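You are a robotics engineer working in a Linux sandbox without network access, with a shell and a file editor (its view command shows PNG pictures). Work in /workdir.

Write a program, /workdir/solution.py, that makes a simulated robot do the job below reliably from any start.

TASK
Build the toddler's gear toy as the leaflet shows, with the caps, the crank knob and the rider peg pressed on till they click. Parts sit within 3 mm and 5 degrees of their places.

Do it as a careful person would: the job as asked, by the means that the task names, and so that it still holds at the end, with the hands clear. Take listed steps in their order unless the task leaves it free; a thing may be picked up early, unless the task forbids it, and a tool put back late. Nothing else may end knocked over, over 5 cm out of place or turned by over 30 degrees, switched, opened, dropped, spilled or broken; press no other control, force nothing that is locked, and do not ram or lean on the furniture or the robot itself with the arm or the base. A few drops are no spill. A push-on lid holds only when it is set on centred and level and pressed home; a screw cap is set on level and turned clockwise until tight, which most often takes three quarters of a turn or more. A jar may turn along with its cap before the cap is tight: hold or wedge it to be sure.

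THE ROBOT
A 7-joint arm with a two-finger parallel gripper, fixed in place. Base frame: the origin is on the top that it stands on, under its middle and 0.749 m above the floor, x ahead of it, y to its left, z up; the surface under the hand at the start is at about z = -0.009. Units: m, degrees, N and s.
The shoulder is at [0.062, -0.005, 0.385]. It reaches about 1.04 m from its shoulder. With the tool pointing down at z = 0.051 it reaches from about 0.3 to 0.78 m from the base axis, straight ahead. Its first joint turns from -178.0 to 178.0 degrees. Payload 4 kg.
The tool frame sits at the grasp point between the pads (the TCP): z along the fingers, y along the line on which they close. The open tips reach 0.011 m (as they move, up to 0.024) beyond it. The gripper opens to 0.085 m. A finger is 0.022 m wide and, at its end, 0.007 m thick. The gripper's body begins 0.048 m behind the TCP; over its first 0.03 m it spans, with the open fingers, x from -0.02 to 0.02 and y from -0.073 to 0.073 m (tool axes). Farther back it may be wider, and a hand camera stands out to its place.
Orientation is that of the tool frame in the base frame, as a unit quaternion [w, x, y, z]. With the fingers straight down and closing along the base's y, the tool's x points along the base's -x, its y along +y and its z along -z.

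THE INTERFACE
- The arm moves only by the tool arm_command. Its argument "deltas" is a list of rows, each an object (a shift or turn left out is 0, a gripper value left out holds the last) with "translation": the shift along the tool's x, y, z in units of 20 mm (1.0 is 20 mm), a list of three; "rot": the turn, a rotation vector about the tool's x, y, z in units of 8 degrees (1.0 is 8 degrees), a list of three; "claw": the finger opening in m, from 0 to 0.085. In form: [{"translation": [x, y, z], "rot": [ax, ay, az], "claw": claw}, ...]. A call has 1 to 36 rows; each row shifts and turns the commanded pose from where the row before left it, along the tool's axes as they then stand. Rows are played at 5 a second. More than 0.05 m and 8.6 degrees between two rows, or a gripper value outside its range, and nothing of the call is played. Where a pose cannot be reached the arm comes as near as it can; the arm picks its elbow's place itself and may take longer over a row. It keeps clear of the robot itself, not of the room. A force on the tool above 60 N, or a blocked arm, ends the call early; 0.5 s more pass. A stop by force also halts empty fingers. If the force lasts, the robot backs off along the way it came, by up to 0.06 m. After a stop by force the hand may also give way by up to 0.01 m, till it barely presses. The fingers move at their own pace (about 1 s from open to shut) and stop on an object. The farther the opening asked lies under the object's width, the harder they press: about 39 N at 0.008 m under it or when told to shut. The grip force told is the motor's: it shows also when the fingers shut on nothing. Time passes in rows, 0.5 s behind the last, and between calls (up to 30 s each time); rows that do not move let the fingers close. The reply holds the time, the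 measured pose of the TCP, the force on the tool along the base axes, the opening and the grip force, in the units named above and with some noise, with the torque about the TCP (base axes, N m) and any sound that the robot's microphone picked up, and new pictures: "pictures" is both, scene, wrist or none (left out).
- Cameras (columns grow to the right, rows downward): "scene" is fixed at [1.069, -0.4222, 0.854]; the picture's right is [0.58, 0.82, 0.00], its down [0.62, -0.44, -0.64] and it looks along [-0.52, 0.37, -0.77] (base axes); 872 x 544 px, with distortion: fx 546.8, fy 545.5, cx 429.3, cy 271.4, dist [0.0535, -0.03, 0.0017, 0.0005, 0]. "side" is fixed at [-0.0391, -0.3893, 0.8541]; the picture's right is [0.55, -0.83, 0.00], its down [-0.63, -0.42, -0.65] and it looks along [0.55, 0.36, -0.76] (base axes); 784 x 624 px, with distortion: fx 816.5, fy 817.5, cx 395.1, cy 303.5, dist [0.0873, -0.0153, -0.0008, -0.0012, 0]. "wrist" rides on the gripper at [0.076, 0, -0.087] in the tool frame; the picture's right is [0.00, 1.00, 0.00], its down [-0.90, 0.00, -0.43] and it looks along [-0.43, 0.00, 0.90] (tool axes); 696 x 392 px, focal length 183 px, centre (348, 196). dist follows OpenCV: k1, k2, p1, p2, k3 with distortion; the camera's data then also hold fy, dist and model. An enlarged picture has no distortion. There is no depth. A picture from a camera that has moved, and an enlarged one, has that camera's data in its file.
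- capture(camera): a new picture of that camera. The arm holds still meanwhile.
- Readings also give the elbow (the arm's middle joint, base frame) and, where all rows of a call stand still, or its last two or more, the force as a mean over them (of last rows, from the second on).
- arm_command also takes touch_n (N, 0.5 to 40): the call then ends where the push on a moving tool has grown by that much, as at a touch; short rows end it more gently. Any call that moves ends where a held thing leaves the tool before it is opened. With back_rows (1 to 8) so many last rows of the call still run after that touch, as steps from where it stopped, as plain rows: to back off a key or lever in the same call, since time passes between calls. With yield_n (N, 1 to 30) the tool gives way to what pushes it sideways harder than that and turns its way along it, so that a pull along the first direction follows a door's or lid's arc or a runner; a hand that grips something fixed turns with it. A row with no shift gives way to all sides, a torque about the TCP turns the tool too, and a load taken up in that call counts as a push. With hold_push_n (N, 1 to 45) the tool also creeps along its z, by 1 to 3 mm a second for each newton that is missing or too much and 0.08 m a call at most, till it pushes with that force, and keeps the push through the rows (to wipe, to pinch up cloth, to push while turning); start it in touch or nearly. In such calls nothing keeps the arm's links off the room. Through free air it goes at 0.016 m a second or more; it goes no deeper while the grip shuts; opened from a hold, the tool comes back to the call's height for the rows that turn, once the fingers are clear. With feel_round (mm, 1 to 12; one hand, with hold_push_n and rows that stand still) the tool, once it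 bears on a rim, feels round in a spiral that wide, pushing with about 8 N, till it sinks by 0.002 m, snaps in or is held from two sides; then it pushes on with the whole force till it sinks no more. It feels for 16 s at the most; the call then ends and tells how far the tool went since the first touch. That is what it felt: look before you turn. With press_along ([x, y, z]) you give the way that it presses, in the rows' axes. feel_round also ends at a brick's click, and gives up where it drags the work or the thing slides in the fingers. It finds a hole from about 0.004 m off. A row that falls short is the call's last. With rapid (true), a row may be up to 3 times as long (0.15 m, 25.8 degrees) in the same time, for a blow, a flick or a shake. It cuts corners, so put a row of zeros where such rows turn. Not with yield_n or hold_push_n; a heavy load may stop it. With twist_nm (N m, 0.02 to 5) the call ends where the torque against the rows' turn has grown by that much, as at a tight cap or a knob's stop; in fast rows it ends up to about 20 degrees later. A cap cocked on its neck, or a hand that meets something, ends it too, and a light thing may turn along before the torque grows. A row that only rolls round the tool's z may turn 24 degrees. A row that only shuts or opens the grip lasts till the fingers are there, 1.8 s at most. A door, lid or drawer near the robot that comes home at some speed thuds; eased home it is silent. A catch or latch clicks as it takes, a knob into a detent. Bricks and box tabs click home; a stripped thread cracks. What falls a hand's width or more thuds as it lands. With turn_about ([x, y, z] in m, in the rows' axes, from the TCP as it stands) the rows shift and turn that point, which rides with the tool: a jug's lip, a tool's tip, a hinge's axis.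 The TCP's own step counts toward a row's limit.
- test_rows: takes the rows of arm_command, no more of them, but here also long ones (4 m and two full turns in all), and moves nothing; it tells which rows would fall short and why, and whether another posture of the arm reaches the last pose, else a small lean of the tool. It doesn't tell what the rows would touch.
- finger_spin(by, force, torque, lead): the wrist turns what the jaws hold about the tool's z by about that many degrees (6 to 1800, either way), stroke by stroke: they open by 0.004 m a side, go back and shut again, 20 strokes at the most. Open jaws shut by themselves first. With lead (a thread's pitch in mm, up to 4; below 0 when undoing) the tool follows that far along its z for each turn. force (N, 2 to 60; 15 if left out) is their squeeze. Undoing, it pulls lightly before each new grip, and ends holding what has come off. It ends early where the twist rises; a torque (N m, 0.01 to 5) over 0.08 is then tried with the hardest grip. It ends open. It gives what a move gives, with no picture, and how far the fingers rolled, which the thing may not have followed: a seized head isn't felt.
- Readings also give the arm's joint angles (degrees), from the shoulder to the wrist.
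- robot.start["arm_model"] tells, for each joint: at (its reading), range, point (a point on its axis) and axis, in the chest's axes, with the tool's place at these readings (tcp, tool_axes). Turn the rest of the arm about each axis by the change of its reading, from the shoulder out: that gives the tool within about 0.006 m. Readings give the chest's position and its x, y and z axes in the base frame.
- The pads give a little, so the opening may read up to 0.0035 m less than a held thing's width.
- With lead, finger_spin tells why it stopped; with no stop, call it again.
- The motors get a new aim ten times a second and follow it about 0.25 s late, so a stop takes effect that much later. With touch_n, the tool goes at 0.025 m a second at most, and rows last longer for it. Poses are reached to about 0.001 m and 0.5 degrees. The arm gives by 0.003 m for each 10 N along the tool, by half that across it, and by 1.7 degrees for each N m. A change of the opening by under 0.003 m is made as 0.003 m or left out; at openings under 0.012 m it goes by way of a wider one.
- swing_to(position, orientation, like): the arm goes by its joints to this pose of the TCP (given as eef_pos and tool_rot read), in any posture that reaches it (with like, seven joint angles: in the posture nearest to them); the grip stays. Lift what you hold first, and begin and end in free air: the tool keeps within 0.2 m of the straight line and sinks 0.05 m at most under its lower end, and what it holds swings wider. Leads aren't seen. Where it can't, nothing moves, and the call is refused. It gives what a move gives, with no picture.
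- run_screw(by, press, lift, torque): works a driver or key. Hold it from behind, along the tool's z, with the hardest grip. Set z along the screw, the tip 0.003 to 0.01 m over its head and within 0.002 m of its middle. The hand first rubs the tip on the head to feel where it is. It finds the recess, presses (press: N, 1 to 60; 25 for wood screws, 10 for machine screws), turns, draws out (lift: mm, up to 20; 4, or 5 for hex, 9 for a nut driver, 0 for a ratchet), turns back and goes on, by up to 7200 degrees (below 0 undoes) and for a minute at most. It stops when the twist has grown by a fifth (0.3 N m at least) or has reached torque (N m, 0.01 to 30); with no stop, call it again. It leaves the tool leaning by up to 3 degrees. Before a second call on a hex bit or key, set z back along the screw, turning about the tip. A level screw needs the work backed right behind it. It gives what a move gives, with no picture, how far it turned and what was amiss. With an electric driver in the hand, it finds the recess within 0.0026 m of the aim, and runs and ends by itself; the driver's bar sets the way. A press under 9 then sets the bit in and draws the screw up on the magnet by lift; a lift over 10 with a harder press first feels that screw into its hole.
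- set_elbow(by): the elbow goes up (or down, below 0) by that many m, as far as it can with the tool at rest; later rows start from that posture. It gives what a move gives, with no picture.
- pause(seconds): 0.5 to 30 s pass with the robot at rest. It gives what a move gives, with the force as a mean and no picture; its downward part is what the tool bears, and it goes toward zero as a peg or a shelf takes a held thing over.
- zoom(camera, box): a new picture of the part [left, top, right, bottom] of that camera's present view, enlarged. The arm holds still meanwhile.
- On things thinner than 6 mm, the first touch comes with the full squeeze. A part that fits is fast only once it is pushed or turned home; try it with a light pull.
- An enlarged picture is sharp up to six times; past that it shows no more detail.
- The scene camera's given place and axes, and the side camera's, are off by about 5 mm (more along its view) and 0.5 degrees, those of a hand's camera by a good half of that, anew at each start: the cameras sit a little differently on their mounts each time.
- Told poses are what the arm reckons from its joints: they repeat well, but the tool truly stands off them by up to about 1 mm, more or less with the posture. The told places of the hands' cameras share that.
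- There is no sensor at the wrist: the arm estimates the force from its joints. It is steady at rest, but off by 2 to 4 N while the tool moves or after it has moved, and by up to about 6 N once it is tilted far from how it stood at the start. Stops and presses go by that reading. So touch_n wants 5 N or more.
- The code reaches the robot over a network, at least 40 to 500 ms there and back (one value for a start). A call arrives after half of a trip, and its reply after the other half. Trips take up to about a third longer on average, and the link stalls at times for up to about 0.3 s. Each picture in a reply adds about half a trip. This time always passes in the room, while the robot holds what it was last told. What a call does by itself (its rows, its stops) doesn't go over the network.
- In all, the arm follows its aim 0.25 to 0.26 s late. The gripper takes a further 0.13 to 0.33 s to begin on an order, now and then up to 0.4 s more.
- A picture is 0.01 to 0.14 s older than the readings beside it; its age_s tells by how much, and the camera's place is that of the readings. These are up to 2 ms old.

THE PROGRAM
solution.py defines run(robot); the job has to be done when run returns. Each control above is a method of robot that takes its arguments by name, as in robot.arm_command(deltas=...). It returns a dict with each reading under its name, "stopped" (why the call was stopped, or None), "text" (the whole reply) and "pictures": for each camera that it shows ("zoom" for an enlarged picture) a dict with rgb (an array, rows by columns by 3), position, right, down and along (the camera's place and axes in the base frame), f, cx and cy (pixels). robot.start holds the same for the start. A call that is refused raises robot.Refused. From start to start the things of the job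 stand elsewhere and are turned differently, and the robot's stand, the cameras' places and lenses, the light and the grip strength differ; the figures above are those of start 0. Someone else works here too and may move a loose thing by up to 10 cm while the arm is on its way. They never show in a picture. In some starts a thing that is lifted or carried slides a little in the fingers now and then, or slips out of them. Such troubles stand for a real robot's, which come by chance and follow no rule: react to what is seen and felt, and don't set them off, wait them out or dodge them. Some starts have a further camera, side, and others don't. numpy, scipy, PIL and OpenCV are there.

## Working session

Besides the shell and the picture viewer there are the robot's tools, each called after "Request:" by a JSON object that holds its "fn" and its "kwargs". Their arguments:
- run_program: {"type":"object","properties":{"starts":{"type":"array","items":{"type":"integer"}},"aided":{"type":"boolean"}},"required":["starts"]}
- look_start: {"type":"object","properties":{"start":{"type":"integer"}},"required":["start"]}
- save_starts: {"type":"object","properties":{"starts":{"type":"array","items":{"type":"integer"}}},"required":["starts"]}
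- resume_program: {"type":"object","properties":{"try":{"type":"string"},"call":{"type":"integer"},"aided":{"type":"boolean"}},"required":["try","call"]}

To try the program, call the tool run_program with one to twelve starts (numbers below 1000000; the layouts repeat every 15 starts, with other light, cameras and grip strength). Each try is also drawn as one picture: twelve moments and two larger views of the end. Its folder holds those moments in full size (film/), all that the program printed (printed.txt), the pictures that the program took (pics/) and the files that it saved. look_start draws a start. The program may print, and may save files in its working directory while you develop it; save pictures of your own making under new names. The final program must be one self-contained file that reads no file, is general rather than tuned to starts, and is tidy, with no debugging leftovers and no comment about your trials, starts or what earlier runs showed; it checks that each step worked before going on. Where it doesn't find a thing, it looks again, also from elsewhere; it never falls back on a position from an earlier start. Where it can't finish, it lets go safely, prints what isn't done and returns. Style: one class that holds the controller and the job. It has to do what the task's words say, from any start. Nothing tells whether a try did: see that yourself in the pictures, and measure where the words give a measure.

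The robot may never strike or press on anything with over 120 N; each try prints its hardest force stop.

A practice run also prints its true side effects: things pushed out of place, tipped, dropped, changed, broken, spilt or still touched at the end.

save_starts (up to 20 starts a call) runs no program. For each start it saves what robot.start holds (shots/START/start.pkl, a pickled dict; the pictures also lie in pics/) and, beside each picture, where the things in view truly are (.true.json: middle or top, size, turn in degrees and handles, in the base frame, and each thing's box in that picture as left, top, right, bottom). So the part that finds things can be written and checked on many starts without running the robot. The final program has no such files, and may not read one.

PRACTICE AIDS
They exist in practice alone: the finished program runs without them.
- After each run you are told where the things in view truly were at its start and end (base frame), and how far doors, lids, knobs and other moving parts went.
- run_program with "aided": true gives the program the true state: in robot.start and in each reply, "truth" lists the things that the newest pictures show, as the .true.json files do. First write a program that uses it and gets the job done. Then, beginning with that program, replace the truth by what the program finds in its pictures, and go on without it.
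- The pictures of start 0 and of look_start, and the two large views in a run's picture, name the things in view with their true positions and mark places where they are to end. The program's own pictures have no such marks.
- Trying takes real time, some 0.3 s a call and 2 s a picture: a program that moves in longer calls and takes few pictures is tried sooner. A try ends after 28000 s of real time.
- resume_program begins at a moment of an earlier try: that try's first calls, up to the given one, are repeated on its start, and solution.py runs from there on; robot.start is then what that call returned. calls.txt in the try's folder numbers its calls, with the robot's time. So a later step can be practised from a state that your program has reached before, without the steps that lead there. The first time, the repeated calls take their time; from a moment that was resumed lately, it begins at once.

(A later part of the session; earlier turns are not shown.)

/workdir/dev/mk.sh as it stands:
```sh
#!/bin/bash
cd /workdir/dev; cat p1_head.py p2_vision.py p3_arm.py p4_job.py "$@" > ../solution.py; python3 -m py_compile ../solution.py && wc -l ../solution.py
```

```bash
cd /workdir/dev; cat p1_head.py p4_job.py
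```

```text
"""Builds the gear toy in the leaflet's order: six gears, six caps, the crank knob and the rider.

Lengths are in millimetres and angles in degrees, except in the robot's own calls. A pose is a
4 x 4 matrix. A part's frame lies in the middle of its foot with z along its axis; the board's
frame lies in its middle, level with the coloured washers that the gears rest on.
"""
import re
from types import SimpleNamespace as Record

import cv2
import numpy as np
from numpy.linalg import inv, norm
from scipy.spatial.transform import Rotation


class GearToyJob:
    """Finds the parts, plans and drives the arm, and checks each step.

    A step that goes wrong raises RuntimeError; the job then clears the hand and looks again.
    """

    X, Y, Z = range(3)

    # The toy. Gears are listed along the train, each with its teeth and its peg on the board.
    TEETH = {"red": 16, "yellow": 8, "blue": 12, "green": 9, "orange": 10, "purple": 14}
    PEGS = {"red": (-96.72, -12.97), "yellow": (-51.78, 44.56), "blue": (-5.05, 5.35),
            "green": (25.0, -51.16), "orange": (80.16, -33.24), "purple": (102.72, 36.19)}
    PIN_RADIUS = {"red": 31.0, "purple": 27.0}
    PIN_BEARING = {"red": 0.0, "purple": 255.1}
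    STEPS = ([(colour, colour) for colour in TEETH] + [("cap", colour) for colour in TEETH]
             + [("knob", "red"), ("rider", "purple")])
    BOARD_HALF = (157.5, 91.0)
    BOARD_HEIGHT = 21.5
    PEG_HEIGHT = 35.0
    GEAR_FACE = 12.0
    HUB_TOP = 25.0
    HUB_FLATS, HUB_CORNERS = 26.0, 28.1
    THREE_TEETH = 43.3
    PIN_TOP = 22.0
    CAP_SEAT = 26.0
    # How high the push fits stand on their seats before they are pressed, and the most to press them
    # with in newtons: in the grip, where a cap would slide, and under the fingertips.
    PROUD = {"cap": 1.0, "knob": 1.5, "rider": 5.0}
    HELD_PRESS = {"knob": 17.0, "rider": 17.0}
    FULL_PRESS = 50.0
    # Round things as (radius, height) outlines, and the (radius, low, high) bands they are held by.
    PROFILES = {
        "cap": [(0, 0), (11.5, 0), (11.5, 13), (9, 16.5), (0, 17.5)],
        "knob": [(0, 0), (9, 0), (9, 30), (12, 36), (12, 46), (7, 52), (0, 53)],
        "rider": [(0, 0), (9, 0), (9, 28), (12.5, 33), (12.5, 42), (7, 50), (5, 58), (0, 59)],
        "hub": [(0, 12), (14, 12), (14, 24), (13, 25), (0, 25)],
        "washer": [(0, -1), (16, -1), (16, 0), (0, 0)],
        "peg": [(0, 0), (6, 0), (6, 24), (4, 26), (4, 34), (3, 35), (0, 35)]}
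    BANDS = {"cap": (11.5, 0, 13), "knob": (12, 36, 46), "rider": (12.5, 33, 42), "hub": (14, 12, 24)}
    LEAFLET = np.array([(x, y, z) for x in (-210, 210) for y, z in ((-96, 0), (44, 265), (96, 0))], float)

    # Colours as (hue, half its range, least saturation), once the table has its usual tint.
    COLOURS = {"red": (358, 13, 0.38), "yellow": (48, 11, 0.46), "blue": (213, 25, 0.3),
               "green": (125, 40, 0.28), "orange": (23, 11, 0.6), "purple": (282, 24, 0.22),
               "rider": (330, 18, 0.15)}
    TABLE_TINT = np.array([0.413, 0.337, 0.25])

    # The robot: its plinth and pole as (middle, half sizes, round), and the hand camera's lens.
    PLINTH = [((0, 44, 84), (121, 175, 16), False), ((0, 0, 30), (112, 112, 40), True),
              ((0, 0, 0), (121, 121, 10), True), ((-52, 168, 700), (36, 36, 600), True)]
    PAD_HALF = 11.0
    PICK_HOVER = 50.0
    SEAT_HOVER = 46.0
    RELEASE = 8.0
    GIVE = 0.4
    ATTEMPTS = 8
    MOST_SLANT = 66.0
    TOPPLED = 75.0
    # Grips for a part in a tight place, plainest first, as (shift aside, shift back, room to open,
    # whether the tips stay above the gears that the part has sunk between).
    EASES = ([(aside, back, room, False) for back, room in ((0, 14), (4, 7), (8, 7)) for aside in (0, 5, -5)]
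             + [(aside, 0, 7, True) for aside in (0, 7, -7)])

    def __init__(self, robot):
        self.robot = robot
        model = robot.start["arm_model"]
        points = 1000 * (np.array(model["point"] + [model["tcp"]]) + robot.start["chest position"])
        self.shoulder = np.array([*points[0, :2], points[1, 2]])
        self.links = norm(np.diff(points[1::2], axis=0), axis=1)
        self.limits = np.array(model["range"])
        self.tool = self.joints = self.opening = self.force = None
        self.step = None
        self.clicked = set()
        self.take_readings(robot.start)

        self.lenses = robot.start["pictures"]
        self.fixed_cameras = [name for name in self.lenses if name != "wrist"]
        self.camera_in_hand = inv(self.tool) @ self.camera_pose(self.lenses["wrist"])
        self.mounts = {name: np.eye(4) for name in self.lenses}
        self.gains = {}
        self.variety = 0.0
        self.random = np.random.default_rng(0)

        self.table = -5.0
        self.board = self.leaflet = self.held = self.lost_at = None
        self.loose = []
        self.ruled_out = []
        self.fitted = {}
        self.table_points = []

    # ---------------------------------------------------------------- geometry

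    @staticmethod
    def shift(x=0.0, y=0.0, z=0.0):
        """Translations; arrays give a stack of them."""
        offset = np.stack(np.broadcast_arrays(x, y, z), -1)
        pose = np.tile(np.eye(4), offset.shape[:-1] + (1, 1))
        pose[..., :3, 3] = offset
        return pose

    @staticmethod
    def turn(axis, degrees):
        """Rotations about a coordinate axis; an array gives a stack of them."""
        angle = np.radians(degrees)
        i, j = (axis + 1) % 3, (axis + 2) % 3
        pose = np.tile(np.eye(4), np.shape(angle) + (1, 1))
        pose[..., i, i] = pose[..., j, j] = np.cos(angle)
        pose[..., j, i], pose[..., i, j] = np.sin(angle), -np.sin(angle)
        return pose

    @classmethod
    def nudge(cls, change):
        """Poses from rows of three shifts and a rotation vector."""
        pose = cls.shift(*change[..., :3].T)
        pose[..., :3, :3] = Rotation.from_rotvec(change[..., 3:], degrees=True).as_matrix()
        return pose

    @classmethod
    def downward(cls, yaw, tilt):
        """The tool pointing down, its camera side facing yaw and raised by tilt."""
        return cls.turn(cls.Z, yaw) @ cls.turn(cls.Y, -tilt) @ cls.turn(cls.X, 180)

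    @staticmethod
    def moved(pose, points):
        """Points that are given in a pose's frame, or in each of a stack of them, in the outer frame."""
        return np.asarray(points, float) @ np.swapaxes(pose[..., :3, :3], -1, -2) + pose[..., None, :3, 3]

    @staticmethod
    def yaw_of(pose):
        return np.degrees(np.arctan2(pose[1, 0], pose[0, 0]))

    @staticmethod
    def lean_of(pose):
        """The angle between a pose's z axis and the vertical."""
        return np.degrees(np.arccos(np.clip(pose[..., 2, 2], -1, 1)))

    @staticmethod
    def uphill(pose):
        """The bearing round a pose's z axis that points most nearly up."""
        return np.degrees(np.arctan2(pose[2, 1], pose[2, 0]))

    @staticmethod
    def wrapped(angle, period=360.0):
        return (angle + period / 2) % period - period / 2

    @staticmethod
    def grid(*axes):
        """All combinations of the axes' values, one row for each axis."""
        return np.array([values.ravel() for values in np.meshgrid(*axes, indexing="ij")], float)

    @staticmethod
    def circle(radius, height, count=48, middle=(0, 0)):
        """Edge samples round a level circle; each row is a point and the edge's direction there."""
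        angle = np.arange(count) * 2 * np.pi / count
        cos, sin, zero = np.cos(angle), np.sin(angle), np.zeros(count)
        return np.c_[middle[0] + radius * cos, middle[1] + radius * sin, zero + height, -sin, cos, zero]

    @staticmethod
    def line(start, end, count):
        """Edge samples along a straight line."""
        span = np.subtract(end, start)
        along = (np.arange(count)[:, None] + 0.5) / count
        return np.c_[start + along * span, np.tile(span / norm(span), (count, 1))]

    # ---------------------------------------------------------------- the parts' shapes

    def band(self, name):
        """The radius and the lower and upper height of the band that a part is held by."""
        return self.BANDS["hub" if name in self.TEETH else name]

    def extent(self, name):
        """A part's largest radius and its height."""
        if name in self.TEETH:
            return 3 * self.TEETH[name] + 5, self.HUB_TOP
        return tuple(np.max(self.PROFILES[name], axis=0))

    def reach_of(self, name):
        """The radius of a ball round a part's middle that holds it."""
        radius, height = self.extent(name)
        return np.hypot(radius, height / 2)

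    def middle(self, name, pose):
        height = self.extent(name)[1] if name != "board" else 0.0
        return pose[:3, 3] + pose[:3, 2] * height / 2

    def gear_outline(self, name):
        """The corners of a gear's face, tooth by tooth."""
        teeth = self.TEETH[name]
        pitch = 3 * teeth
        flank = [(np.sqrt((pitch - 7.2) ** 2 - 16), 4.0), (pitch, 3.75), (pitch + 4.85, 1.5)]
        tooth = [(x, -y, self.GEAR_FACE) for x, y in flank] + [(x, y, self.GEAR_FACE) for x, y in flank[::-1]]
        return self.moved(self.turn(self.Z, np.arange(teeth) * 360 / teeth), tooth).reshape(-1, 3)

    def lying(self, name, yaw):
        """A round part on its side with its foot toward yaw and its middle over the origin."""
        radius, low, _ = self.band(name)
        foot = max(r for r, z in self.PROFILES[name] if z == 0)
        slope = np.degrees(np.arctan2(radius - foot, low))
        return self.turn(self.Z, yaw) @ self.shift(self.extent(name)[1] / 2, 0, foot) @ self.turn(self.Y, slope - 90)

    def on_edge(self, name, lean):
        """A gear on each of its teeth, leaning so that it falls on its back over the origin."""
        radius, teeth = self.extent(name)[0], self.TEETH[name]
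        poses = (self.shift(-radius) @ self.turn(self.Y, -lean) @ self.shift(radius)
                 @ self.turn(self.Z, np.arange(teeth) * 360 / teeth))
        return self.shift(z=-self.moved(poses[0], self.gear_outline(name) * (1, 1, 0))[:, 2].min()) @ poses

    def rests(self, name):
        """The ways in which a part can rest on a level top, each as a stack of poses."""
        upright = self.turn(self.Z, np.arange(8) * 45 / self.TEETH[name] if name in self.TEETH else [0])
        ways = [upright]
        if name not in self.HELD_PRESS:
            ways.append(self.shift(z=self.extent(name)[1]) @ self.turn(self.X, 180) @ upright)
        if name not in self.TEETH:
            ways += np.split(self.lying(name, np.arange(0, 360, 10)), 2)
        return ways

    def tumbled(self, name):
        """Poses for a part that lies tilted, with its middle 15 mm over the origin."""
        heights = np.linspace(1, -1, 360)
        bearings = self.turn(self.Z, np.arange(len(heights)) * 137.5)
        poses = bearings @ self.turn(self.Y, np.degrees(np.arccos(heights))) @ inv(bearings)
        poses = (poses[:, None] @ self.rests(name)[0][::2]).reshape(-1, 4, 4)
        return self.shift(z=15) @ poses @ self.shift(z=-self.extent(name)[1] / 2)

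    def in_sight(self, edges, eye, profile, middle=(0, 0)):
        """Those edge samples that a round thing doesn't hide from the eye."""
        rays = eye - edges[:, :3]
        rays /= norm(rays, axis=1, keepdims=True)
        points = edges[:, None, :3] + rays[:, None] * np.arange(1.5, 50, 2.5)[:, None]
        radii, heights = np.array(self.PROFILES[profile], float).T
        solid = np.interp(points[..., 2], heights, radii, 0, 0) - 0.15
        return edges[(norm(points[..., :2] - middle, axis=2) >= solid).all(1)]

    def round_edges(self, name, eye):
        """The outline of a round part as seen from the eye, and the cap's sharp rims and bore."""
        profile = np.array(self.PROFILES[name], float)
        distance, bearing = np.hypot(*eye[:2]), np.arctan2(eye[1], eye[0])
        outward = self.circle(1, 0)[:, :2] @ eye[:2]
        edges, facing = [], []
        for (r0, z0), (r1, z1) in zip(profile, profile[1:]):
            facing.append((z1 - z0) * (outward - r0) - (r1 - r0) * (eye[2] - z0) > 0)
            grazing = (r0 + (r1 - r0) * (eye[2] - z0) / max(z1 - z0, 1e-6)) / max(distance, 1e-6)
            if abs(grazing) < 1:
                for angle in bearing + np.arccos(grazing) * np.array([1, -1]):
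                    way = np.array([np.cos(angle), np.sin(angle)])
                    edges.append(self.line([*r0 * way, z0], [*r1 * way, z1], int((z1 - z0) / 1.5) + 1))
        for (radius, height), below, above in zip(profile[1:], facing, facing[1:]):
            sharp = name == "cap" and height != self.BANDS["cap"][2]
            edges.append(self.circle(radius, height)[below | above if sharp else below ^ above])
        edges = self.in_sight(np.vstack(edges), eye, name)
        return np.vstack([edges, self.circle(4, 1.2, 16)]) if name == "cap" and eye[2] < -0.3 * distance else edges

    def gear_edges(self, name, eye):
        """The teeth, hub, pin and bore on that side of a gear which faces the eye."""
        corners = self.gear_outline(name) * (1, 1, eye[2] > 0)
        edges = [self.line(a, b, 2) for a, b in zip(corners, np.roll(corners, -1, 0))]
        if eye[2] <= 0:
            return np.vstack(edges + [self.circle(8, 0, 24), self.circle(6.5, 1.5, 24)])
        edges = self.in_sight(np.vstack(edges + [self.circle(13, self.HUB_TOP, 24)]), eye, "hub")
        if name in self.PIN_RADIUS:
            edges = np.vstack([edges, self.circle(3, self.PIN_TOP, 12, (self.PIN_RADIUS[name], 0))])
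        return edges if (name, name) in self.fitted else np.vstack([edges, self.circle(6.5, self.HUB_TOP, 12)])

    def board_edges(self, eye):
        """The rims of the bare washers and pegs, and the teeth of the gears that are on."""
        edges = []
        for colour, peg in self.PEGS.items():
            if ("cap", colour) not in self.fitted:
                edges.append(self.circle(3, self.PEG_HEIGHT, 16, peg))
            gear = self.fitted.get((colour, colour))
            if gear is None:
                edges.append(self.in_sight(self.circle(15.95, 0, 48, peg), eye, "peg", peg))
            else:
                own = self.gear_edges(colour, self.moved(inv(gear), [eye])[0])[::2]
                edges.append(np.c_[self.moved(gear, own[:, :3]), own[:, 3:] @ gear[:3, :3].T])
        return np.vstack(edges)

    def edges(self, name, pose, view):
        """A thing's edge samples, in its own frame, that show in a view and don't crowd there."""
        eye = (inv(pose) @ view.pose)[:3, 3]
        if name == "board":
            edges = self.board_edges(eye)
        else:
            edges = self.gear_edges(name, eye) if name in self.TEETH else self.round_edges(name, eye)
        points = self.moved(pose, edges[:, :3])
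        cells = np.round(self.project(view, points) / self.scale(view, pose[:3, 3]))
        distinct = np.sort(np.unique(cells, axis=0, return_index=True)[1])
        return edges[distinct][self.shows(view, points[distinct])]
< truncated lines 305-751 >
... self.HUB_CORNERS + 1:
                return
            widths = self.HUB_CORNERS * np.cos(np.radians(22.5 - abs(self.wrapped(flats - turned, 45))))
            misfit = misfit + (widths - self.opening) ** 2
            turned = flats[misfit.argmin()]
            tool = part.pose @ self.turn(self.Z, turned) @ grip
            if np.isinf(self.stroke_costs(tool[None], self.PICK_HOVER, [(opening, self.obstacles(part))])[1][0]):
                return
            self.grip(opening)
            self.glide(tool)
            self.grip(0)

    def measure_held(self):
        """Measures how the part sits in the fingers; gives how far it has slid in them."""
        name, expected = self.held.name, self.tool @ self.held.pose
        view = self.zoom(self.middle(name, expected), self.reach_of(name) + 8)
        play = (4, 0.5, 4, 3, 10, 8) if name in self.TEETH else (4, 0.5, 4, 1.5, 10, 1.5)
        pose, support = self.locate(name, expected, view, (0.4, 0.5, 0.15, 0.5, 1, 1), play, self.tool)
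        ends = [(0, 0, 0), (0, 0, max(self.extent(name)))]
        slid = norm(self.moved(pose, ends) - self.moved(expected, ends), axis=1).max()
        if support < (0.5 if slid < 3 else 0.6):
            raise RuntimeError(f"the {self.label(name)} sits oddly in the fingers")
        self.held.pose = inv(self.tool) @ pose
        return slid

    def hover_over(self, goals, measured=True):
        """Brings the held part over the best of the goal poses, and gives that."""
        for _ in range(4):
            placing = self.placing(self.held.pose, self.held.width, goals)
            if placing is None:
                break
            self.travel(self.shift(z=self.SEAT_HOVER) @ placing.goal @ inv(self.held.pose), placing.joints)
            if not measured or self.measure_held() < 4:
                return placing.goal
        raise RuntimeError(f"the {self.label(self.held.name)} can't be put there as it is held")

    def carry(self, goal, height, step):
        """Moves the held part straight to a height over a goal pose; tells whether it touched something."""
        return bool(self.glide(self.shift(z=height) @ goal @ inv(self.held.pose), step, touch_n=7)["stopped"])

    def release(self):
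        """Lets the held part go and lifts the hand off it; gives it as a loose part."""
        part, self.held = self.leave(self.held.name, self.tool @ self.held.pose), None
        self.grip(self.opening + self.RELEASE)
        self.glide(self.shift(z=self.SEAT_HOVER) @ self.tool, 10)
        return part

    def set_down(self, rests, measured=True):
        """Rests the held part in one of the given ways at a free place on the table."""
        goal = self.hover_over(self.table_goals(self.held.name, self.tool @ self.held.pose, rests), measured)
        self.carry(goal, 12, 5)
        self.carry(goal, -0.5 if measured else -self.PICK_HOVER, 3)
        self.release()

    def put_aside(self):
        """Sets the held part down upright, or else by touch with the hand tilted as when it took it."""
        try:
            self.set_down(np.eye(4)[None])
        except RuntimeError:
            if self.held is None:
                raise
            tool = self.shift(*(0, 0, self.PICK_HOVER) - self.held.taken_by[:3, 3]) @ self.held.taken_by
            self.set_down((tool @ self.held.pose)[None], measured=False)

    def find_board(self):
        """Finds the board anew once it has been moved."""
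        self.park()
        for view in [self.capture(camera) for camera in self.fixed_cameras][::-1]:
            board = self.spot_board(view)
            self.board = self.board if board is None else board
        self.look_at(self.board[:3, 3], 150, 75)
        board = self.spot_board(self.capture("wrist"))
        if board is not None:
            view = self.zoom(board[:3, 3], 125)
            self.board = self.locate("board", board, view, (3, 3, 0.2, 0.03, 0.03, 1), (5, 5, 0.1, 0.01, 0.01, 2))[0]

    def measure_board(self, colour, part_name, part_pose):
        """Measures the board, and how its gears are turned, round a peg and past the part for it."""
        view = self.zoom(self.moved(self.board, [(*self.PEGS[colour], 12)])[0], 85)
        self.hide(view, part_name, part_pose)
        for (name, _), pose in self.fitted.items():
            if name not in self.TEETH:
                self.hide(view, name, self.board @ pose)
        gears = {}
        for gear, teeth in self.TEETH.items():
            if (gear, gear) in self.fitted and len(self.edges(gear, self.board @ self.fitted[gear, gear], view)) > 50:
                pose, support = self.locate(gear, self.board @ self.fitted[gear, gear], view,
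                                            (1, 1, 0.05, 0.05, 0.05, 3), (1, 1, 0.05, 0.05, 0.05, 60 / teeth))
                if support > 0.65:
                    gears[gear] = self.turn_gear(gear, pose)
        board, support = self.locate("board", self.board, view,
                                     (2, 2, 0.2, 0.03, 0.03, 0.3), (3, 3, 0.1, 0.01, 0.01, 1))
        if support < (0.35 if gears else 0.6):
            self.find_board()
            raise RuntimeError("the board wasn't where it had been")
        self.board = board
        self.fitted.update({(gear, gear): inv(board) @ pose for gear, pose in gears.items()})

    def turn_gear(self, gear, pose):
        """Notes how far a gear on the board has turned, taking the nearest tooth; gives its pose."""
        change = self.yaw_of(inv(self.board @ self.fitted[gear, gear]) @ pose)
        turned = self.wrapped(change, 360 / self.TEETH[gear])
        peg = self.shift(*self.PEGS[gear])
        for name, colour in self.fitted:
            if colour == gear:
                self.fitted[name, colour] = peg @ self.turn(self.Z, turned) @ inv(peg) @ self.fitted[name, colour]
        self.fitted[gear, gear] = peg @ self.turn(self.Z, self.yaw_of(self.fitted[gear, gear]))
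        return pose @ self.turn(self.Z, turned - change)

    def enter_if_seated(self, part, colour):
        """Enters a loose part as fitted if it stands on its seat; tells whether it does."""
        offset = part.pose[:3, 3] - self.seat(part.name, colour)[:3, 3] - (0, 0, self.PROUD.get(part.name, 0) / 2)
        if norm(offset[:2]) > 5 or abs(offset[2]) > 4.5 or self.lean_of(part.pose) > 8:
            return False
        pose = inv(self.board) @ part.pose
        if part.name in self.TEETH:
            pose = self.shift(*self.PEGS[colour]) @ self.turn(self.Z, self.yaw_of(pose))
        self.fitted[part.name, colour] = pose
        self.forget(part)
        return True

    def is_seated(self, part, colour):
        """Looks whether a part stands on its seat, and if so enters it as fitted."""
        view = self.zoom(self.middle(part.name, part.pose), self.reach_of(part.name) + 8)
        part.pose, support = self.locate(part.name, part.pose, view, (0.7, 0.7, 1.5, 1, 1, 3), (1, 1, 3, 2, 2, 6))
        return support > 0.55 and self.has_colour(part.name, part.pose, view) and self.enter_if_seated(part, colour)

    def check_seated(self, part, colour):
        if not self.is_seated(part, colour):
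            raise RuntimeError(f"the {self.label(part.name)} doesn't sit right")

    def put_on(self, colour):
        """Slides the held part onto its peg or pin and lets go."""
        name = self.held.name
        if name in self.TEETH:
            placing = self.placing(self.held.pose, self.held.width, self.seat(name, colour) @ self.spins(name))
            attitude = None if placing is None else placing.goal @ inv(self.held.pose)
            self.look_at(self.seat(name, colour)[:3, 3], 100, self.extent(name)[0] + 15, attitude)
            self.measure_board(colour, name, self.tool @ self.held.pose)
        spin = inv(self.seat(name, colour)) @ self.hover_over(self.seat(name, colour) @ self.spins(name))
        if name not in self.TEETH:
            self.measure_board(colour, name, self.tool @ self.held.pose)
        self.clicked.discard(self.step)
        self.slide_on(self.seat(name, colour) @ spin)
        part = self.release()
        if name in self.TEETH:
            self.measure_board(colour, name, part.pose)
        self.check_seated(part, colour)

    def slide_on(self, goal):
        """Lowers the held part over its peg or pin, feeling round for it where it catches."""
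        name, proud = self.held.name, self.PROUD.get(self.held.name, 0)
        if name in self.TEETH:
            mouth, engaged = self.PEG_HEIGHT, self.GEAR_FACE + 3
        else:
            mouth, engaged = self.PIN_TOP - self.GEAR_FACE, max(proud + 2, 5)

        def height():
            return 0.0 if self.step in self.clicked else (self.tool @ self.held.pose)[2, 3] - goal[2, 3]

        if self.carry(goal, mouth + 6, 5) or self.carry(goal, mouth + 2, 2):
            raise RuntimeError(f"the {self.label(name)} met something over its seat")
        idle = self.force
        self.carry(goal, max(proud - 1, 0), 3)
        for width in (2, 4):
            if height() > engaged and self.measure_held() < 3:
                self.command("arm_command", deltas=[{}] * 3, hold_push_n=8, feel_round=width,
                             press_along=(-self.tool[2, :3]).tolist())
        for twist in (0, 0.1, -0.1):
            if name in self.TEETH and 4 < height() < engaged:
                self.glide(self.shift(z=engaged - 1 - height()) @ self.tool)
                self.measure_held()
                meshing = goal @ self.turn(self.Z, twist * 360 / self.TEETH[name])
                self.carry(meshing, engaged - 1, 2)
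                self.carry(meshing, 0, 3)
        self.command("pause", seconds=0.5)
        if height() > engaged:
            raise RuntimeError(f"the {self.label(name)} doesn't slide on")
        self.press(idle, self.HELD_PRESS.get(name, 0), (height() + 4) * (name in self.HELD_PRESS))

    def press_home(self, name, colour):
        """Presses on a fitted part's top with the shut fingertips till it clicks."""
        pose = self.board @ self.fitted[name, colour]
        top = self.moved(pose, [(0, 0, self.extent(name)[1] + 4)])[0]
        yaws, tilts = self.grid(self.yaw_of(self.tool) + np.arange(0, 360, 15), np.arange(-40, 41, 5))
        tips = self.shift(np.sign(tilts) * self.PAD_HALF, 0, -self.tip_reach(0))
        tools = self.shift(*top) @ self.downward(yaws, tilts) @ tips
        joints, costs = self.stroke_costs(tools, 25, [(0, self.obstacles())])
        best = np.argmin(costs + abs(tilts) / 5)
        if not np.isfinite(costs[best]):
            raise RuntimeError(f"the fingertips can't get at the {name}")
        self.travel(self.shift(z=25) @ tools[best], joints[best])
        self.grip(0)
        self.glide(tools[best], 5, touch_n=8)
        hardest = self.press(self.force, self.FULL_PRESS, 25)
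        self.glide(self.shift(z=40) @ self.tool, 10)
        del self.fitted[name, colour]
        self.check_seated(self.leave(name, self.seat(name, colour)), colour)
        if hardest > self.FULL_PRESS and self.step not in self.clicked:
            print(f"No click came from the {name} on the {colour} gear, but it is pressed as hard as any fit needs.")
            self.clicked.add(self.step)
        if self.step not in self.clicked:
            raise RuntimeError(f"the {name} didn't click")

    def fit_part(self, name, colour):
        """Fetches a part and puts it on, by way of the table where it needs another grip."""
        for most_slant in [50 if name in self.TEETH else 25, 50] + 4 * [self.MOST_SLANT]:
            if self.held is None:
                part = self.find(name)
                if self.enter_if_seated(part, colour):
                    return
                grip, rests = self.choose(part, colour, most_slant)
                if grip is None:
                    self.shove(part)
                    continue
                self.pick(part, grip)
                if rests is not None:
                    self.set_down(rests)
                    continue
            self.put_on(colour)
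            return
        raise RuntimeError(f"the {self.label(name)} can't be gripped so that it goes on")

    def do_step(self, name, colour):
        """Does what is left of one of the leaflet's steps."""
        self.step = name, colour
        if self.held is not None and (self.held.name != name or self.step in self.fitted):
            self.put_aside()
        if self.step not in self.fitted:
            self.fit_part(name, colour)
        if self.step in self.to_do():
            self.press_home(name, colour)

    def to_do(self):
        """The steps whose part isn't on yet, or hasn't clicked."""
        return [step for step in self.STEPS
                if step not in self.fitted or step[0] in self.PROUD and step not in self.clicked]

    def recover(self):
        """Lifts the hand clear after a mishap and looks round; a second mishap with one grip ends that grip."""
        if self.tool[2, 3] < self.table + 110:
            self.glide(self.shift(z=40) @ self.tool, touch_n=15)
        if self.table_points:
            self.glance()
        if self.lost_at is not None:
            place, self.lost_at = self.lost_at, None
            self.look_at(place, 170)
            self.notice([self.capture("wrist")])
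        if self.held is not None:
            self.held.mishaps += 1
            if self.held.mishaps > 1:
                self.put_aside()
        if self.held is None and self.step in self.STEPS and self.step[0] == "cap" and self.step not in self.fitted:
            fallen_on = Record(name="cap", pose=self.seat(*self.step))
            self.look_at(fallen_on.pose[:3, 3], attitude=self.downward(self.yaw_of(self.tool), -20))
            self.is_seated(fallen_on, self.step[1])

    def persist(self, action, *arguments):
        """Tries an action until it works, in more varied ways each time; tells whether it did."""
        for attempt in range(self.ATTEMPTS):
            self.variety = 0.4 * max(attempt - 1, 0)
            try:
                if attempt:
                    self.recover()
                action(*arguments)
                return True
            except (RuntimeError, ValueError, cv2.error, self.robot.Refused) as trouble:
                print(f"Trouble: {trouble}.")
        return False

    def withdraw(self):
        """Sets down what the hand still holds and takes the arm clear of the toy."""
        if self.held is not None:
            self.put_aside()
        self.park()

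    def build(self):
        """Does the whole job, and prints what it couldn't do."""
        if self.persist(self.get_ready):
            for _ in range(3 * len(self.STEPS)):
                if not self.to_do() or not self.persist(self.do_step, *self.to_do()[0]):
                    break
        self.persist(self.withdraw)
        for name, colour in self.to_do():
            print(f"Not done: the {self.label(name)} at the {colour} peg.")


def run(robot):
    GearToyJob(robot).build()
```

```bash
cd /workdir/dev && ./mk.sh && grep -n -i -E "open\(|savez|imwrite|pickle|truth|debug|start [0-9]|trial|print\(" ../solution.py; sed -n 1,330p p2_vision.py
```

```text
1694 ../solution.py
1605:            print(f"No click came from the {name} on the {colour} gear, but it is pressed as hard as any fit needs.")
1673:                print(f"Trouble: {trouble}.")
1690:            print(f"Not done: the {self.label(name)} at the {colour} peg.")
    # ---------------------------------------------------------------- pictures

    def camera_pose(self, picture):
        pose = self.shift(*1000 * np.array(picture["position"]))
        pose[:3, :3] = Rotation.from_matrix(np.c_[picture["right"], picture["down"], picture["along"]]).as_matrix()
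        return pose

    def view_of(self, picture, camera):
        """A picture without distortion, with its camera's pose and the pixels that the robot leaves free."""
        rgb, focal = np.asarray(picture["rgb"], np.float32), picture["f"]
        centre = np.array([picture["cx"], picture["cy"]]) - 0.5
        if picture.get("dist") is not None:
            wanted = np.array([[focal, 0, centre[0]], [0, focal, centre[1]], [0, 0, 1]])
            given = wanted.copy()
            given[1, 1] = picture.get("fy", focal)
            rgb = cv2.undistort(rgb, given, np.array(picture["dist"], float), None, wanted)
        told = self.camera_pose(picture)
        view = Record(camera=camera, rgb=cv2.GaussianBlur(rgb, (0, 0), 0.8), focal=focal, centre=centre,
                      shape=rgb.shape[:2], told=told, pose=told @ self.mounts[camera], hsv=None,
                      tool=told @ inv(self.camera_in_hand) if camera == "wrist" else self.tool)
        view.free = self.free_pixels(view)
        return view

    def capture(self, camera):
        return self.view_of(self.listen(self.robot.capture(camera=camera))["pictures"][camera], camera)

    def zoom(self, point, radius):
        """An enlarged picture, from the hand, of what lies within a radius of a point."""
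        lens = self.lenses["wrist"]
        size = np.array(lens["rgb"].shape[1::-1])
        local = self.moved(inv(self.tool @ self.camera_in_hand @ self.mounts["wrist"]), [point])[0]
        depth = max(local[2], 30.0)
        half = size / size[1] * np.clip(lens["f"] * radius * norm(local) / depth ** 2, size[1] / 12, size[1] / 2)
        middle = np.clip(lens["f"] * local[:2] / depth + [lens["cx"], lens["cy"]], half, size - half)
        box = [int(round(value)) for value in (*middle - half, *middle + half)]
        return self.view_of(self.listen(self.robot.zoom(camera="wrist", box=box))["pictures"]["zoom"], "wrist")

    @staticmethod
    def project(view, points):
        """The pixels at which points show."""
        local = (points - view.pose[:3, 3]) @ view.pose[:3, :3]
        return view.focal * local[..., :2] / np.maximum(local[..., 2:], 1.0) + view.centre

    @staticmethod
    def on_level(view, pixels, height):
        """Where the rays through pixels meet a level plane."""
        flat = (np.asarray(pixels, float) - view.centre) / view.focal
        rays = np.concatenate([flat, np.ones_like(flat[..., :1])], -1) @ view.pose[:3, :3].T
        return view.pose[:3, 3] + rays * (height - view.pose[2, 3]) / np.minimum(rays[..., 2:], -0.01)

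    @staticmethod
    def sample(image, pixels):
        """An image's values at any array of pixels; zero outside it."""
        table = np.ascontiguousarray(pixels.reshape(len(pixels), -1, 2), np.float32)
        return cv2.remap(image, table, None, cv2.INTER_LINEAR).reshape(pixels.shape[:-1] + image.shape[2:])

    def shows(self, view, points):
        """Which points fall on a view's free pixels."""
        return self.sample(view.free, self.project(view, points)) > 0

    @staticmethod
    def fill(mask, pixels, value=1, convex=True):
        corners = np.round(np.clip(pixels, -1e6, 1e6) * 16).astype(np.int32)
        if len(corners):
            cv2.fillPoly(mask, [cv2.convexHull(corners) if convex else corners], value, shift=4)

    def outline(self, view, hull):
        """The pixels of a convex body's corners, once what lies behind the camera is cut off."""
        depth = (hull - view.pose[:3, 3]) @ view.pose[:3, 2] - 10
        front, back = depth > 0, depth <= 0
        share = depth[front, None] / (depth[front, None] - depth[back])
        cuts = hull[front, None] + share[..., None] * (hull[back] - hull[front, None])
        return self.project(view, np.vstack([hull[front], cuts.reshape(-1, 3)]))

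    def free_pixels(self, view):
        """A mask of the pixels in which the robot doesn't show."""
        hulls = []
        for middle, half, is_round in self.PLINTH:
            if is_round:
                hulls.append(middle + np.vstack([self.circle(half[0] + 6, z, 16)[:, :3] for z in (-half[2], half[2])]))
            else:
                hulls.append(middle + self.grid(*[(-size - 6, size + 6) for size in half]).T)
        balls = np.vstack([self.arm_balls(self.joints[None])[0],
                           [(*self.shoulder[:2], z, 55) for z in range(110, 420, 40)]])
        if view.camera == "wrist":
            inner, tip = self.opening / 2, self.tip_reach(self.opening)
            boxes = [((-12.5, 12.5), (inner - 1, inner + 9), (tip - 40, tip + 1.5)),
                     ((-10, 10), (inner + 5, inner + 16), (tip - 40, tip - 4)),
                     ((-21, 21), (inner + 2, 78), (-85, tip - 36)), ((-21, 21), (0, 50), (-85, -44))]
            hulls += [self.moved(view.tool, self.grid(*box).T * (1, side, 1)) for box in boxes for side in (1, -1)]
            balls = balls[norm(balls[:, :3] - view.pose[:3, 3], axis=1) > 150]
        else:
            balls = np.vstack([balls, self.placed(view.tool, self.hand_balls(self.opening)) + (0, 0, 0, 12)])
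        corners = self.grid(*[(-1, -0.01, 1)] * 3).T
        hulls += [ball[:3] + ball[3] * corners / norm(corners, axis=1, keepdims=True) for ball in balls]
        free = np.zeros(view.shape, np.uint8)
        free[3:-3, 3:-3] = 1
        for hull in hulls:
            self.fill(free, self.outline(view, hull), 0)
        return free

    def silhouette(self, name, pose, view):
        """A mask of the pixels that a thing covers at a pose."""
        mask = np.zeros(view.shape, np.uint8)
        if name in self.TEETH:
            outline = self.gear_outline(name)
            for drop in np.linspace(0, self.GEAR_FACE, 4):
                self.fill(mask, self.project(view, self.moved(pose, outline - (0, 0, drop))), convex=False)
        profile = np.array(self.PROFILES["hub" if name in self.TEETH else name], float)
        rings = self.circle(1, 1, 20)[:, :3] * profile[:, None, [0, 0, 1]]
        pixels = self.project(view, self.moved(pose, rings))
        for below, above in zip(pixels, pixels[1:]):
            self.fill(mask, np.vstack([below, above]))
        return mask

    def hide(self, view, name, pose):
        """Takes a known thing out of a view's free pixels."""
        if (pose[:3, 3] - view.pose[:3, 3]) @ view.pose[:3, 2] > 60:
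            size = 2 * int(1.5 * self.scale(view, pose[:3, 3]) + 1) + 1
            view.free = view.free & (1 - cv2.dilate(self.silhouette(name, pose, view), np.ones((size, size))))

    def without_lookalikes(self, view, name):
        """A copy of a view that leaves out the known things which have a part's colour."""
        view = Record(**{**vars(view), "free": view.free.copy()})
        self.fill(view.free, self.outline(view, self.moved(self.leaflet, self.LEAFLET * 1.03)), 0)
        if self.held is not None:
            self.hide(view, self.held.name, self.tool @ self.held.pose)
        for colour, peg in self.PEGS.items():
            if (name, colour) in self.fitted:
                self.hide(view, name, self.board @ self.fitted[name, colour])
            elif name in ("cap", colour):
                self.hide(view, "peg" if name == "cap" else "washer", self.board @ self.shift(*peg))
        return view

    @staticmethod
    def sight_axes(view, point):
        """Axes with z along a view's line of sight to a point."""
        x, y, z = view.pose[:3, 3] - point
        axes = np.eye(4)
        axes[:3, :3] = Rotation.from_euler("yz", [np.arctan2(np.hypot(x, y), z), np.arctan2(y, x)]).as_matrix()
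        return axes

    @staticmethod
    def is_near(view, point):
        """Whether a view looks down on a point steeply enough to tell what lies there."""
        sight = view.pose[:3, 3] - point
        return sight[2] > 0.55 * norm(sight)

    @staticmethod
    def scale(view, point):
        """Pixels to the millimetre at a point."""
        return view.focal / max((point - view.pose[:3, 3]) @ view.pose[:3, 2], 30.0)

    # ---------------------------------------------------------------- colours

    def balance(self, view, around):
        """Sets a camera's colour gains by the table top round a point."""
        points = around + self.grid(np.arange(-350, 351, 10), np.arange(-350, 351, 10), [0]).T
        colours = self.sample(view.rgb, self.project(view, points))[self.shows(view, points)]
        wood = colours[(colours[:, 0] > 1.4 * colours[:, 2]) & (colours[:, 0] > 1.14 * colours[:, 1])]
        if len(wood) < 50:
            raise RuntimeError(f"the {view.camera} camera doesn't show the table")
        table = np.median(wood / wood.sum(1, keepdims=True), axis=0) * np.median(wood.sum(1))
        self.gains[view.camera] = self.TABLE_TINT / self.TABLE_TINT[0] / table

    def tinted(self, view, name):
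        """A mask of the pixels that have a thing's colour."""
        if view.hsv is None:
            balanced = (view.rgb * self.gains[view.camera]).astype(np.float32)
            view.hsv = cv2.split(cv2.cvtColor(balanced, cv2.COLOR_RGB2HSV))
        hue, saturation, value = view.hsv
        if name == "cap":
            return (saturation < 0.2) & (value > 0.5)
        if name == "knob":
            return (value < 0.5) & (saturation < 0.36) | (value < 0.25)
        if name == "wood":
            return (abs(hue - 37) < 17) & (saturation > 0.2) & (saturation < 0.62) & (value > 0.25)
        middle, spread, least = self.COLOURS[name]
        return (abs(self.wrapped(hue - middle)) < spread) & (saturation > least)

    def has_colour(self, name, pose, view):
        """Whether a view shows a part's colour where the part would be at a pose."""
        inside = (self.silhouette(name, pose, view) & view.free) > 0
        return self.tinted(view, name)[inside].sum() > 0.25 * inside.sum()

    def blobs(self, view, name, height):
        """The patches of a thing's colour, with their places and areas on a level plane."""
        mask = (self.tinted(view, name) & (view.free > 0)).astype(np.uint8)
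        mask = cv2.morphologyEx(cv2.medianBlur(mask, 3), cv2.MORPH_CLOSE, np.ones((3, 3)))
        found = []
        for contour in cv2.findContours(mask, cv2.RETR_EXTERNAL, cv2.CHAIN_APPROX_NONE)[0]:
            moments = cv2.moments(cv2.convexHull(contour))
            if moments["m00"] >= 12:
                pixel = np.array([moments["m10"], moments["m01"]]) / moments["m00"]
                point = self.on_level(view, pixel, height)
                area = moments["m00"] / self.scale(view, point) ** 2
                found.append(Record(contour=contour[:, 0], pixel=pixel, point=point, area=area))
        return found

    # ---------------------------------------------------------------- finding things roughly

    def spot_board(self, view):
        """The board's pose from the pattern of its six colours, or None."""
        height = self.table + self.BOARD_HEIGHT
        seen = []
        for colour in self.PEGS:
            raised = self.GEAR_FACE * 0.8 * ((colour, colour) in self.fitted)
            seen += [(colour, complex(*blob.point[:2])) for blob in self.blobs(view, colour, height + raised)
                     if blob.area > 150]
        pegs = np.array([complex(*self.PEGS[colour]) for colour, _ in seen])
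        places = np.array([place for _, place in seen])
        best, pose = 2.5, None
        for i, j in zip(*np.triu_indices(len(seen), 1)):
            if pegs[i] == pegs[j] or abs(abs(places[j] - places[i]) - abs(pegs[j] - pegs[i])) > 12:
                continue
            fitting = np.isin(np.arange(len(seen)), (i, j))
            for _ in range(2):
                ours, theirs = pegs[fitting], places[fitting]
                angle = np.angle(np.vdot(ours - ours.mean(), theirs - theirs.mean()))
                origin = theirs.mean() - ours.mean() * np.exp(1j * angle)
                errors = abs(origin + pegs * np.exp(1j * angle) - places)
                fitting = errors < 12
            score = sum(1 - (errors[pegs == peg].min() / 12) ** 2 for peg in set(pegs[fitting]))
            if score > best and len(set(pegs[fitting])) >= 4:
                best, pose = score, self.shift(origin.real, origin.imag, height) @ self.turn(self.Z, np.degrees(angle))
        return pose

    def spot_leaflet(self, views):
        """The leaflet's pose behind the board, from the edges of its printed face."""
        left, top_left, _, right, top_right, _ = self.LEAFLET
        edges = np.vstack([self.line(a, b, 30) for a, b in
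                           ((left, right), (left, top_left), (right, top_right), (top_left, top_right))])
        best, ground = np.array([0.0, 350.0, 0.0]), self.board @ self.shift(z=-self.BOARD_HEIGHT)
        for step, count in ((8, 13), (2, 5)):
            steps = np.arange(-count, count + 1) * step
            x, y, yaw = tries = best[:, None] + self.grid(steps, steps, steps[::2] / 6)
            poses = ground @ self.shift(x, y) @ self.turn(self.Z, yaw)
            scores = sum(self.edge_scores(edges, poses, view, step * 0.6 * self.scale(view, ground[:3, 3]))
                         for view in views)
            best = tries[:, np.argmax(scores)]
        return poses[np.argmax(scores)]

    def on_board(self, point):
        return bool((abs(self.moved(inv(self.board), [point])[0, :2]) < self.BOARD_HALF).all())

    def match(self, name, blob, view, ways):
        """Of each stack of poses, the one that covers a blob best, as (overlap, pose), best first."""
        half = 1.7 * self.reach_of(name) * self.scale(view, blob.point) + np.ptp(blob.contour, axis=0).max() / 4
        zoom = 48 / half
        corner = blob.pixel - half
        crop = Record(pose=view.pose, focal=view.focal * zoom, centre=(view.centre - corner) * zoom, shape=(96, 96))
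        pixels = corner + self.grid(range(96), range(96))[::-1].T.reshape(96, 96, 2) / zoom
        whole = np.zeros(view.shape, np.uint8)
        self.fill(whole, blob.contour, convex=False)
        free = self.sample(view.free, pixels)
        patch = self.sample(whole, pixels) & free
        if not patch.any():
            return []
        target = self.centroid(patch)
        floor = self.table + self.BOARD_HEIGHT * self.on_board(blob.point)
        matches = []
        for rests in ways:
            tries = []
            for rest in rests:
                level = floor + self.middle(name, rest)[2]
                aim = self.on_level(crop, target, level)
                pose = self.shift(*aim[:2], floor) @ rest
                for _ in range(2 if free.all() else 4):
                    placed, drawn = pose, self.silhouette(name, pose, crop)
                    if (drawn & free).sum() < 0.4 * drawn.sum() + 1:
                        break
                    pose = self.shift(*aim - self.on_level(crop, self.centroid(drawn & free), level)) @ pose
                else:
                    tries.append(((drawn & patch).sum() / (drawn & free | patch).sum(), placed))
            matches += sorted(tries, key=lambda entry: -entry[0])[:1]
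        return sorted(matches, key=lambda entry: -entry[0])

    @staticmethod
    def centroid(mask):
        moments = cv2.moments(mask, True)
        return np.array([moments["m10"], moments["m01"]]) / moments["m00"]

    def spot(self, name, view):
        """The loose parts of one kind that a view shows."""
        radius, height = self.extent(name)
        area = max(np.pi * radius ** 2, 1.6 * radius * height)
        wood = self.tinted(view, "wood").astype(np.uint8)
        parts = []
        for blob in self.blobs(view, name, self.table + 12):
            if not (0.3 < blob.area / area < 3.5 and norm(blob.point - self.board[:3, 3]) < 750
                    and self.is_near(view, blob.point)):
                continue
            ring = blob.point + self.circle(self.reach_of(name) + 14, 0)[:, :3]
            wooden = self.sample(wood, self.project(view, ring))[self.shows(view, ring)]
            if not self.on_board(blob.point) and wooden.sum() < max(0.4 * len(wooden), 8):
                continue
            matches = self.match(name, blob, view, self.rests(name))
            if matches and matches[0][0] > 0.5:
                parts.append(Record(name=name, pose=matches[0][1], overlap=matches[0][0], views=[], blob=blob,
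                                    guesses=[pose for overlap, pose in matches if overlap > matches[0][0] - 0.2]))
        return sorted(parts, key=lambda part: -part.overlap)

    # ---------------------------------------------------------------- measuring by edges

    def edge_pixels(self, edges, pose, view):
        """Where edge samples show, and the unit normals to the edges there."""
        pixels = self.project(view, self.moved(pose, edges[:, :3]))
        along = self.project(view, self.moved(pose, edges[:, :3] + 0.1 * edges[:, 3:])) - pixels
        return pixels, along[..., ::-1] * (1, -1) / np.maximum(norm(along, axis=-1, keepdims=True), 1e-9)

    def edge_scores(self, edges, poses, view, blur):
        """For each pose, how well the picture's edges run along the thing's edges."""
        dx, dy = (cv2.Sobel(view.rgb, cv2.CV_32F, *order, scale=0.125) for order in ((1, 0), (0, 1)))
        xx, yy, xy = (dx * dx).sum(2), (dy * dy).sum(2), (dx * dy).sum(2)
        field = np.dstack([xx - yy, 2 * xy]) * (view.free / (xx + yy + 25))[..., None]
        pixels, normals = self.edge_pixels(edges, poses, view)
        seen = self.sample(cv2.GaussianBlur(field, (0, 0), max(blur, 0.7)), pixels)
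        nx, ny = normals[..., 0], normals[..., 1]
        return (seen[..., 0] * (nx * nx - ny * ny) + seen[..., 1] * 2 * nx * ny).mean(-1)

    def nearest_edges(self, view, pixels, normals, reach):
        """How far along each normal the picture has an edge, and how strong it is."""
        steps = np.arange(-np.ceil(reach) - 1, np.ceil(reach) + 1.1, 0.5)
        lines = pixels[:, None] + normals[:, None] * steps[:, None]
        sideways = (normals[:, ::-1] * (1, -1))[:, None]
        colours = np.mean([self.sample(view.rgb, lines + sideways * side) for side in (-2, 0, 2)], axis=0)
        slope, steps = norm(colours[:, 2:] - colours[:, :-2], axis=2), steps[2:-2]
        before, here, after = slope[:, :-2], slope[:, 1:-1], slope[:, 2:]
        peaks = np.sqrt(here) * (here >= before) * (here >= after) * np.exp(-0.5 * (steps / reach) ** 2)
        best = np.arange(len(pixels)), peaks.argmax(1)
```

```bash
cd /workdir/dev && sed -n '331,$p' p2_vision.py
```

```text
        bend = np.minimum(before - 2 * here + after, -1e-6)
        offsets = (steps + np.clip(0.25 * (before - after) / bend, -0.5, 0.5))[best]
        return offsets, here[best] * (peaks[best] > 0)

    def refine(self, name, pose, views, spread, reach=2.5, axes=None, calibrate=False):
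        """Fits a thing's edges to those in the views; gives its pose and the share of edges that agree.

        spread holds the likely errors of the pose as three shifts and three turns along axes (the
        base's if left out). With calibrate, the hand camera's seat on its mount is fitted too.
        """
        frame = np.eye(4) if axes is None else axes.copy()
        frame[:3, 3] = self.middle(name, pose)
        local, mount = inv(frame) @ pose, self.mounts["wrist"]
        spread = np.array([*spread] + [4, 4, 4, 0.5, 0.5, 0.5] * calibrate, float)
        change, support = np.zeros(len(spread)), 0.0

        def posed(values):
            if calibrate:
                self.mounts["wrist"] = mount @ self.nudge((values * spread)[6:])
                for each in views:
                    each.pose = each.told @ self.mounts["wrist"]
            return frame @ self.nudge((values * spread)[:6]) @ local

        for share in (1, 1, 0.7, 0.5, 0.35, 0.2, 0.1, 0, 0, 0):
            normal, pull, agreeing = np.eye(len(change)), -change, []
            for view in views:
                pose = posed(change)
                edges = self.edges(name, pose, view)
                if len(edges) < 15:
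                    continue
                pixel_reach = max(share * reach * self.scale(view, frame[:3, 3]), 2.5)
                pixels, normals = self.edge_pixels(edges, pose, view)
                offsets, strength = self.nearest_edges(view, pixels, normals, pixel_reach)
                slopes = np.array([((self.project(view, self.moved(posed(change + step), edges[:, :3])) - pixels)
                                    * normals).sum(1) / 0.01 for step in 0.01 * np.eye(len(change))])
                width = 0.3 * pixel_reach
                weights = np.clip(strength / 6 - 0.3, 0, 1) / (width ** 2 + offsets ** 2) / 4
                normal, pull = normal + slopes * weights @ slopes.T, pull + slopes @ (weights * offsets)
                agreeing.append((abs(offsets) < 1.3) & (strength > 3))
            if not agreeing:
                return pose, 0.0
            change = change + np.linalg.solve(normal, pull)
            support = np.concatenate(agreeing).mean()
        return posed(change), support

    def locate(self, name, pose, view, spread, wider, axes=None):
        """Like refine; where that fits badly, it tries poses all over a wider spread."""
        best = self.refine(name, pose, [view], spread, 2.0, axes)
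        edges = self.edges(name, pose, view)
        if best[1] > 0.78 or len(edges) < 15:
            return best
        frame = np.eye(4) if axes is None else axes.copy()
        frame[:3, 3] = self.middle(name, pose)
        edges, changes = edges[::len(edges) // 80 + 1], np.zeros((1, 6))
        for share, blur in ((1, 1.2), (0.3, 0.9), (0.12, 0.6)):
            changes = self.random.choice(changes, 5000) + self.random.normal(size=(5000, 6)) * wider * share
            poses = frame @ self.nudge(changes) @ inv(frame) @ pose
            order = np.argsort(-self.edge_scores(edges, poses, view, blur * self.scale(view, frame[:3, 3])))
            changes, poses = changes[order[:300]], poses[order[:1500]]
        pixels = self.project(view, self.moved(poses, edges[:, :3])) / self.scale(view, frame[:3, 3])
        fits = []
        while len(poses) and len(fits) < 8:
            fits.append(self.refine(name, poses[0], [view], np.multiply(wider, 0.3), 1.5, axes))
            other = norm(pixels - pixels[0], axis=2).mean(1) > 1.5
            poses, pixels = poses[other], pixels[other]
        found = max(fits, key=lambda fit: fit[1])
        return found if found[1] > best[1] + 0.08 else best

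    def turned_to_pin(self, name, pose, view):
        """A gear's pose turned by whole teeth so that its x axis points at its pin, or None."""
        if name not in self.PIN_RADIUS or self.lean_of(pose) > self.TOPPLED:
            return pose
        poses = pose @ self.turn(self.Z, np.arange(self.TEETH[name]) * 360 / self.TEETH[name])
        tops = self.moved(poses, self.circle(1.8, self.PIN_TOP, 8, (self.PIN_RADIUS[name], 0))[:, :3])
        colours = self.sample(view.rgb, self.project(view, tops)).mean(1) + 1
        tints = colours / colours.sum(1, keepdims=True)
        oddness = norm(tints - np.median(tints, axis=0), axis=1)
        return poses[oddness.argmax()] if oddness.max() > 0.09 else None
```

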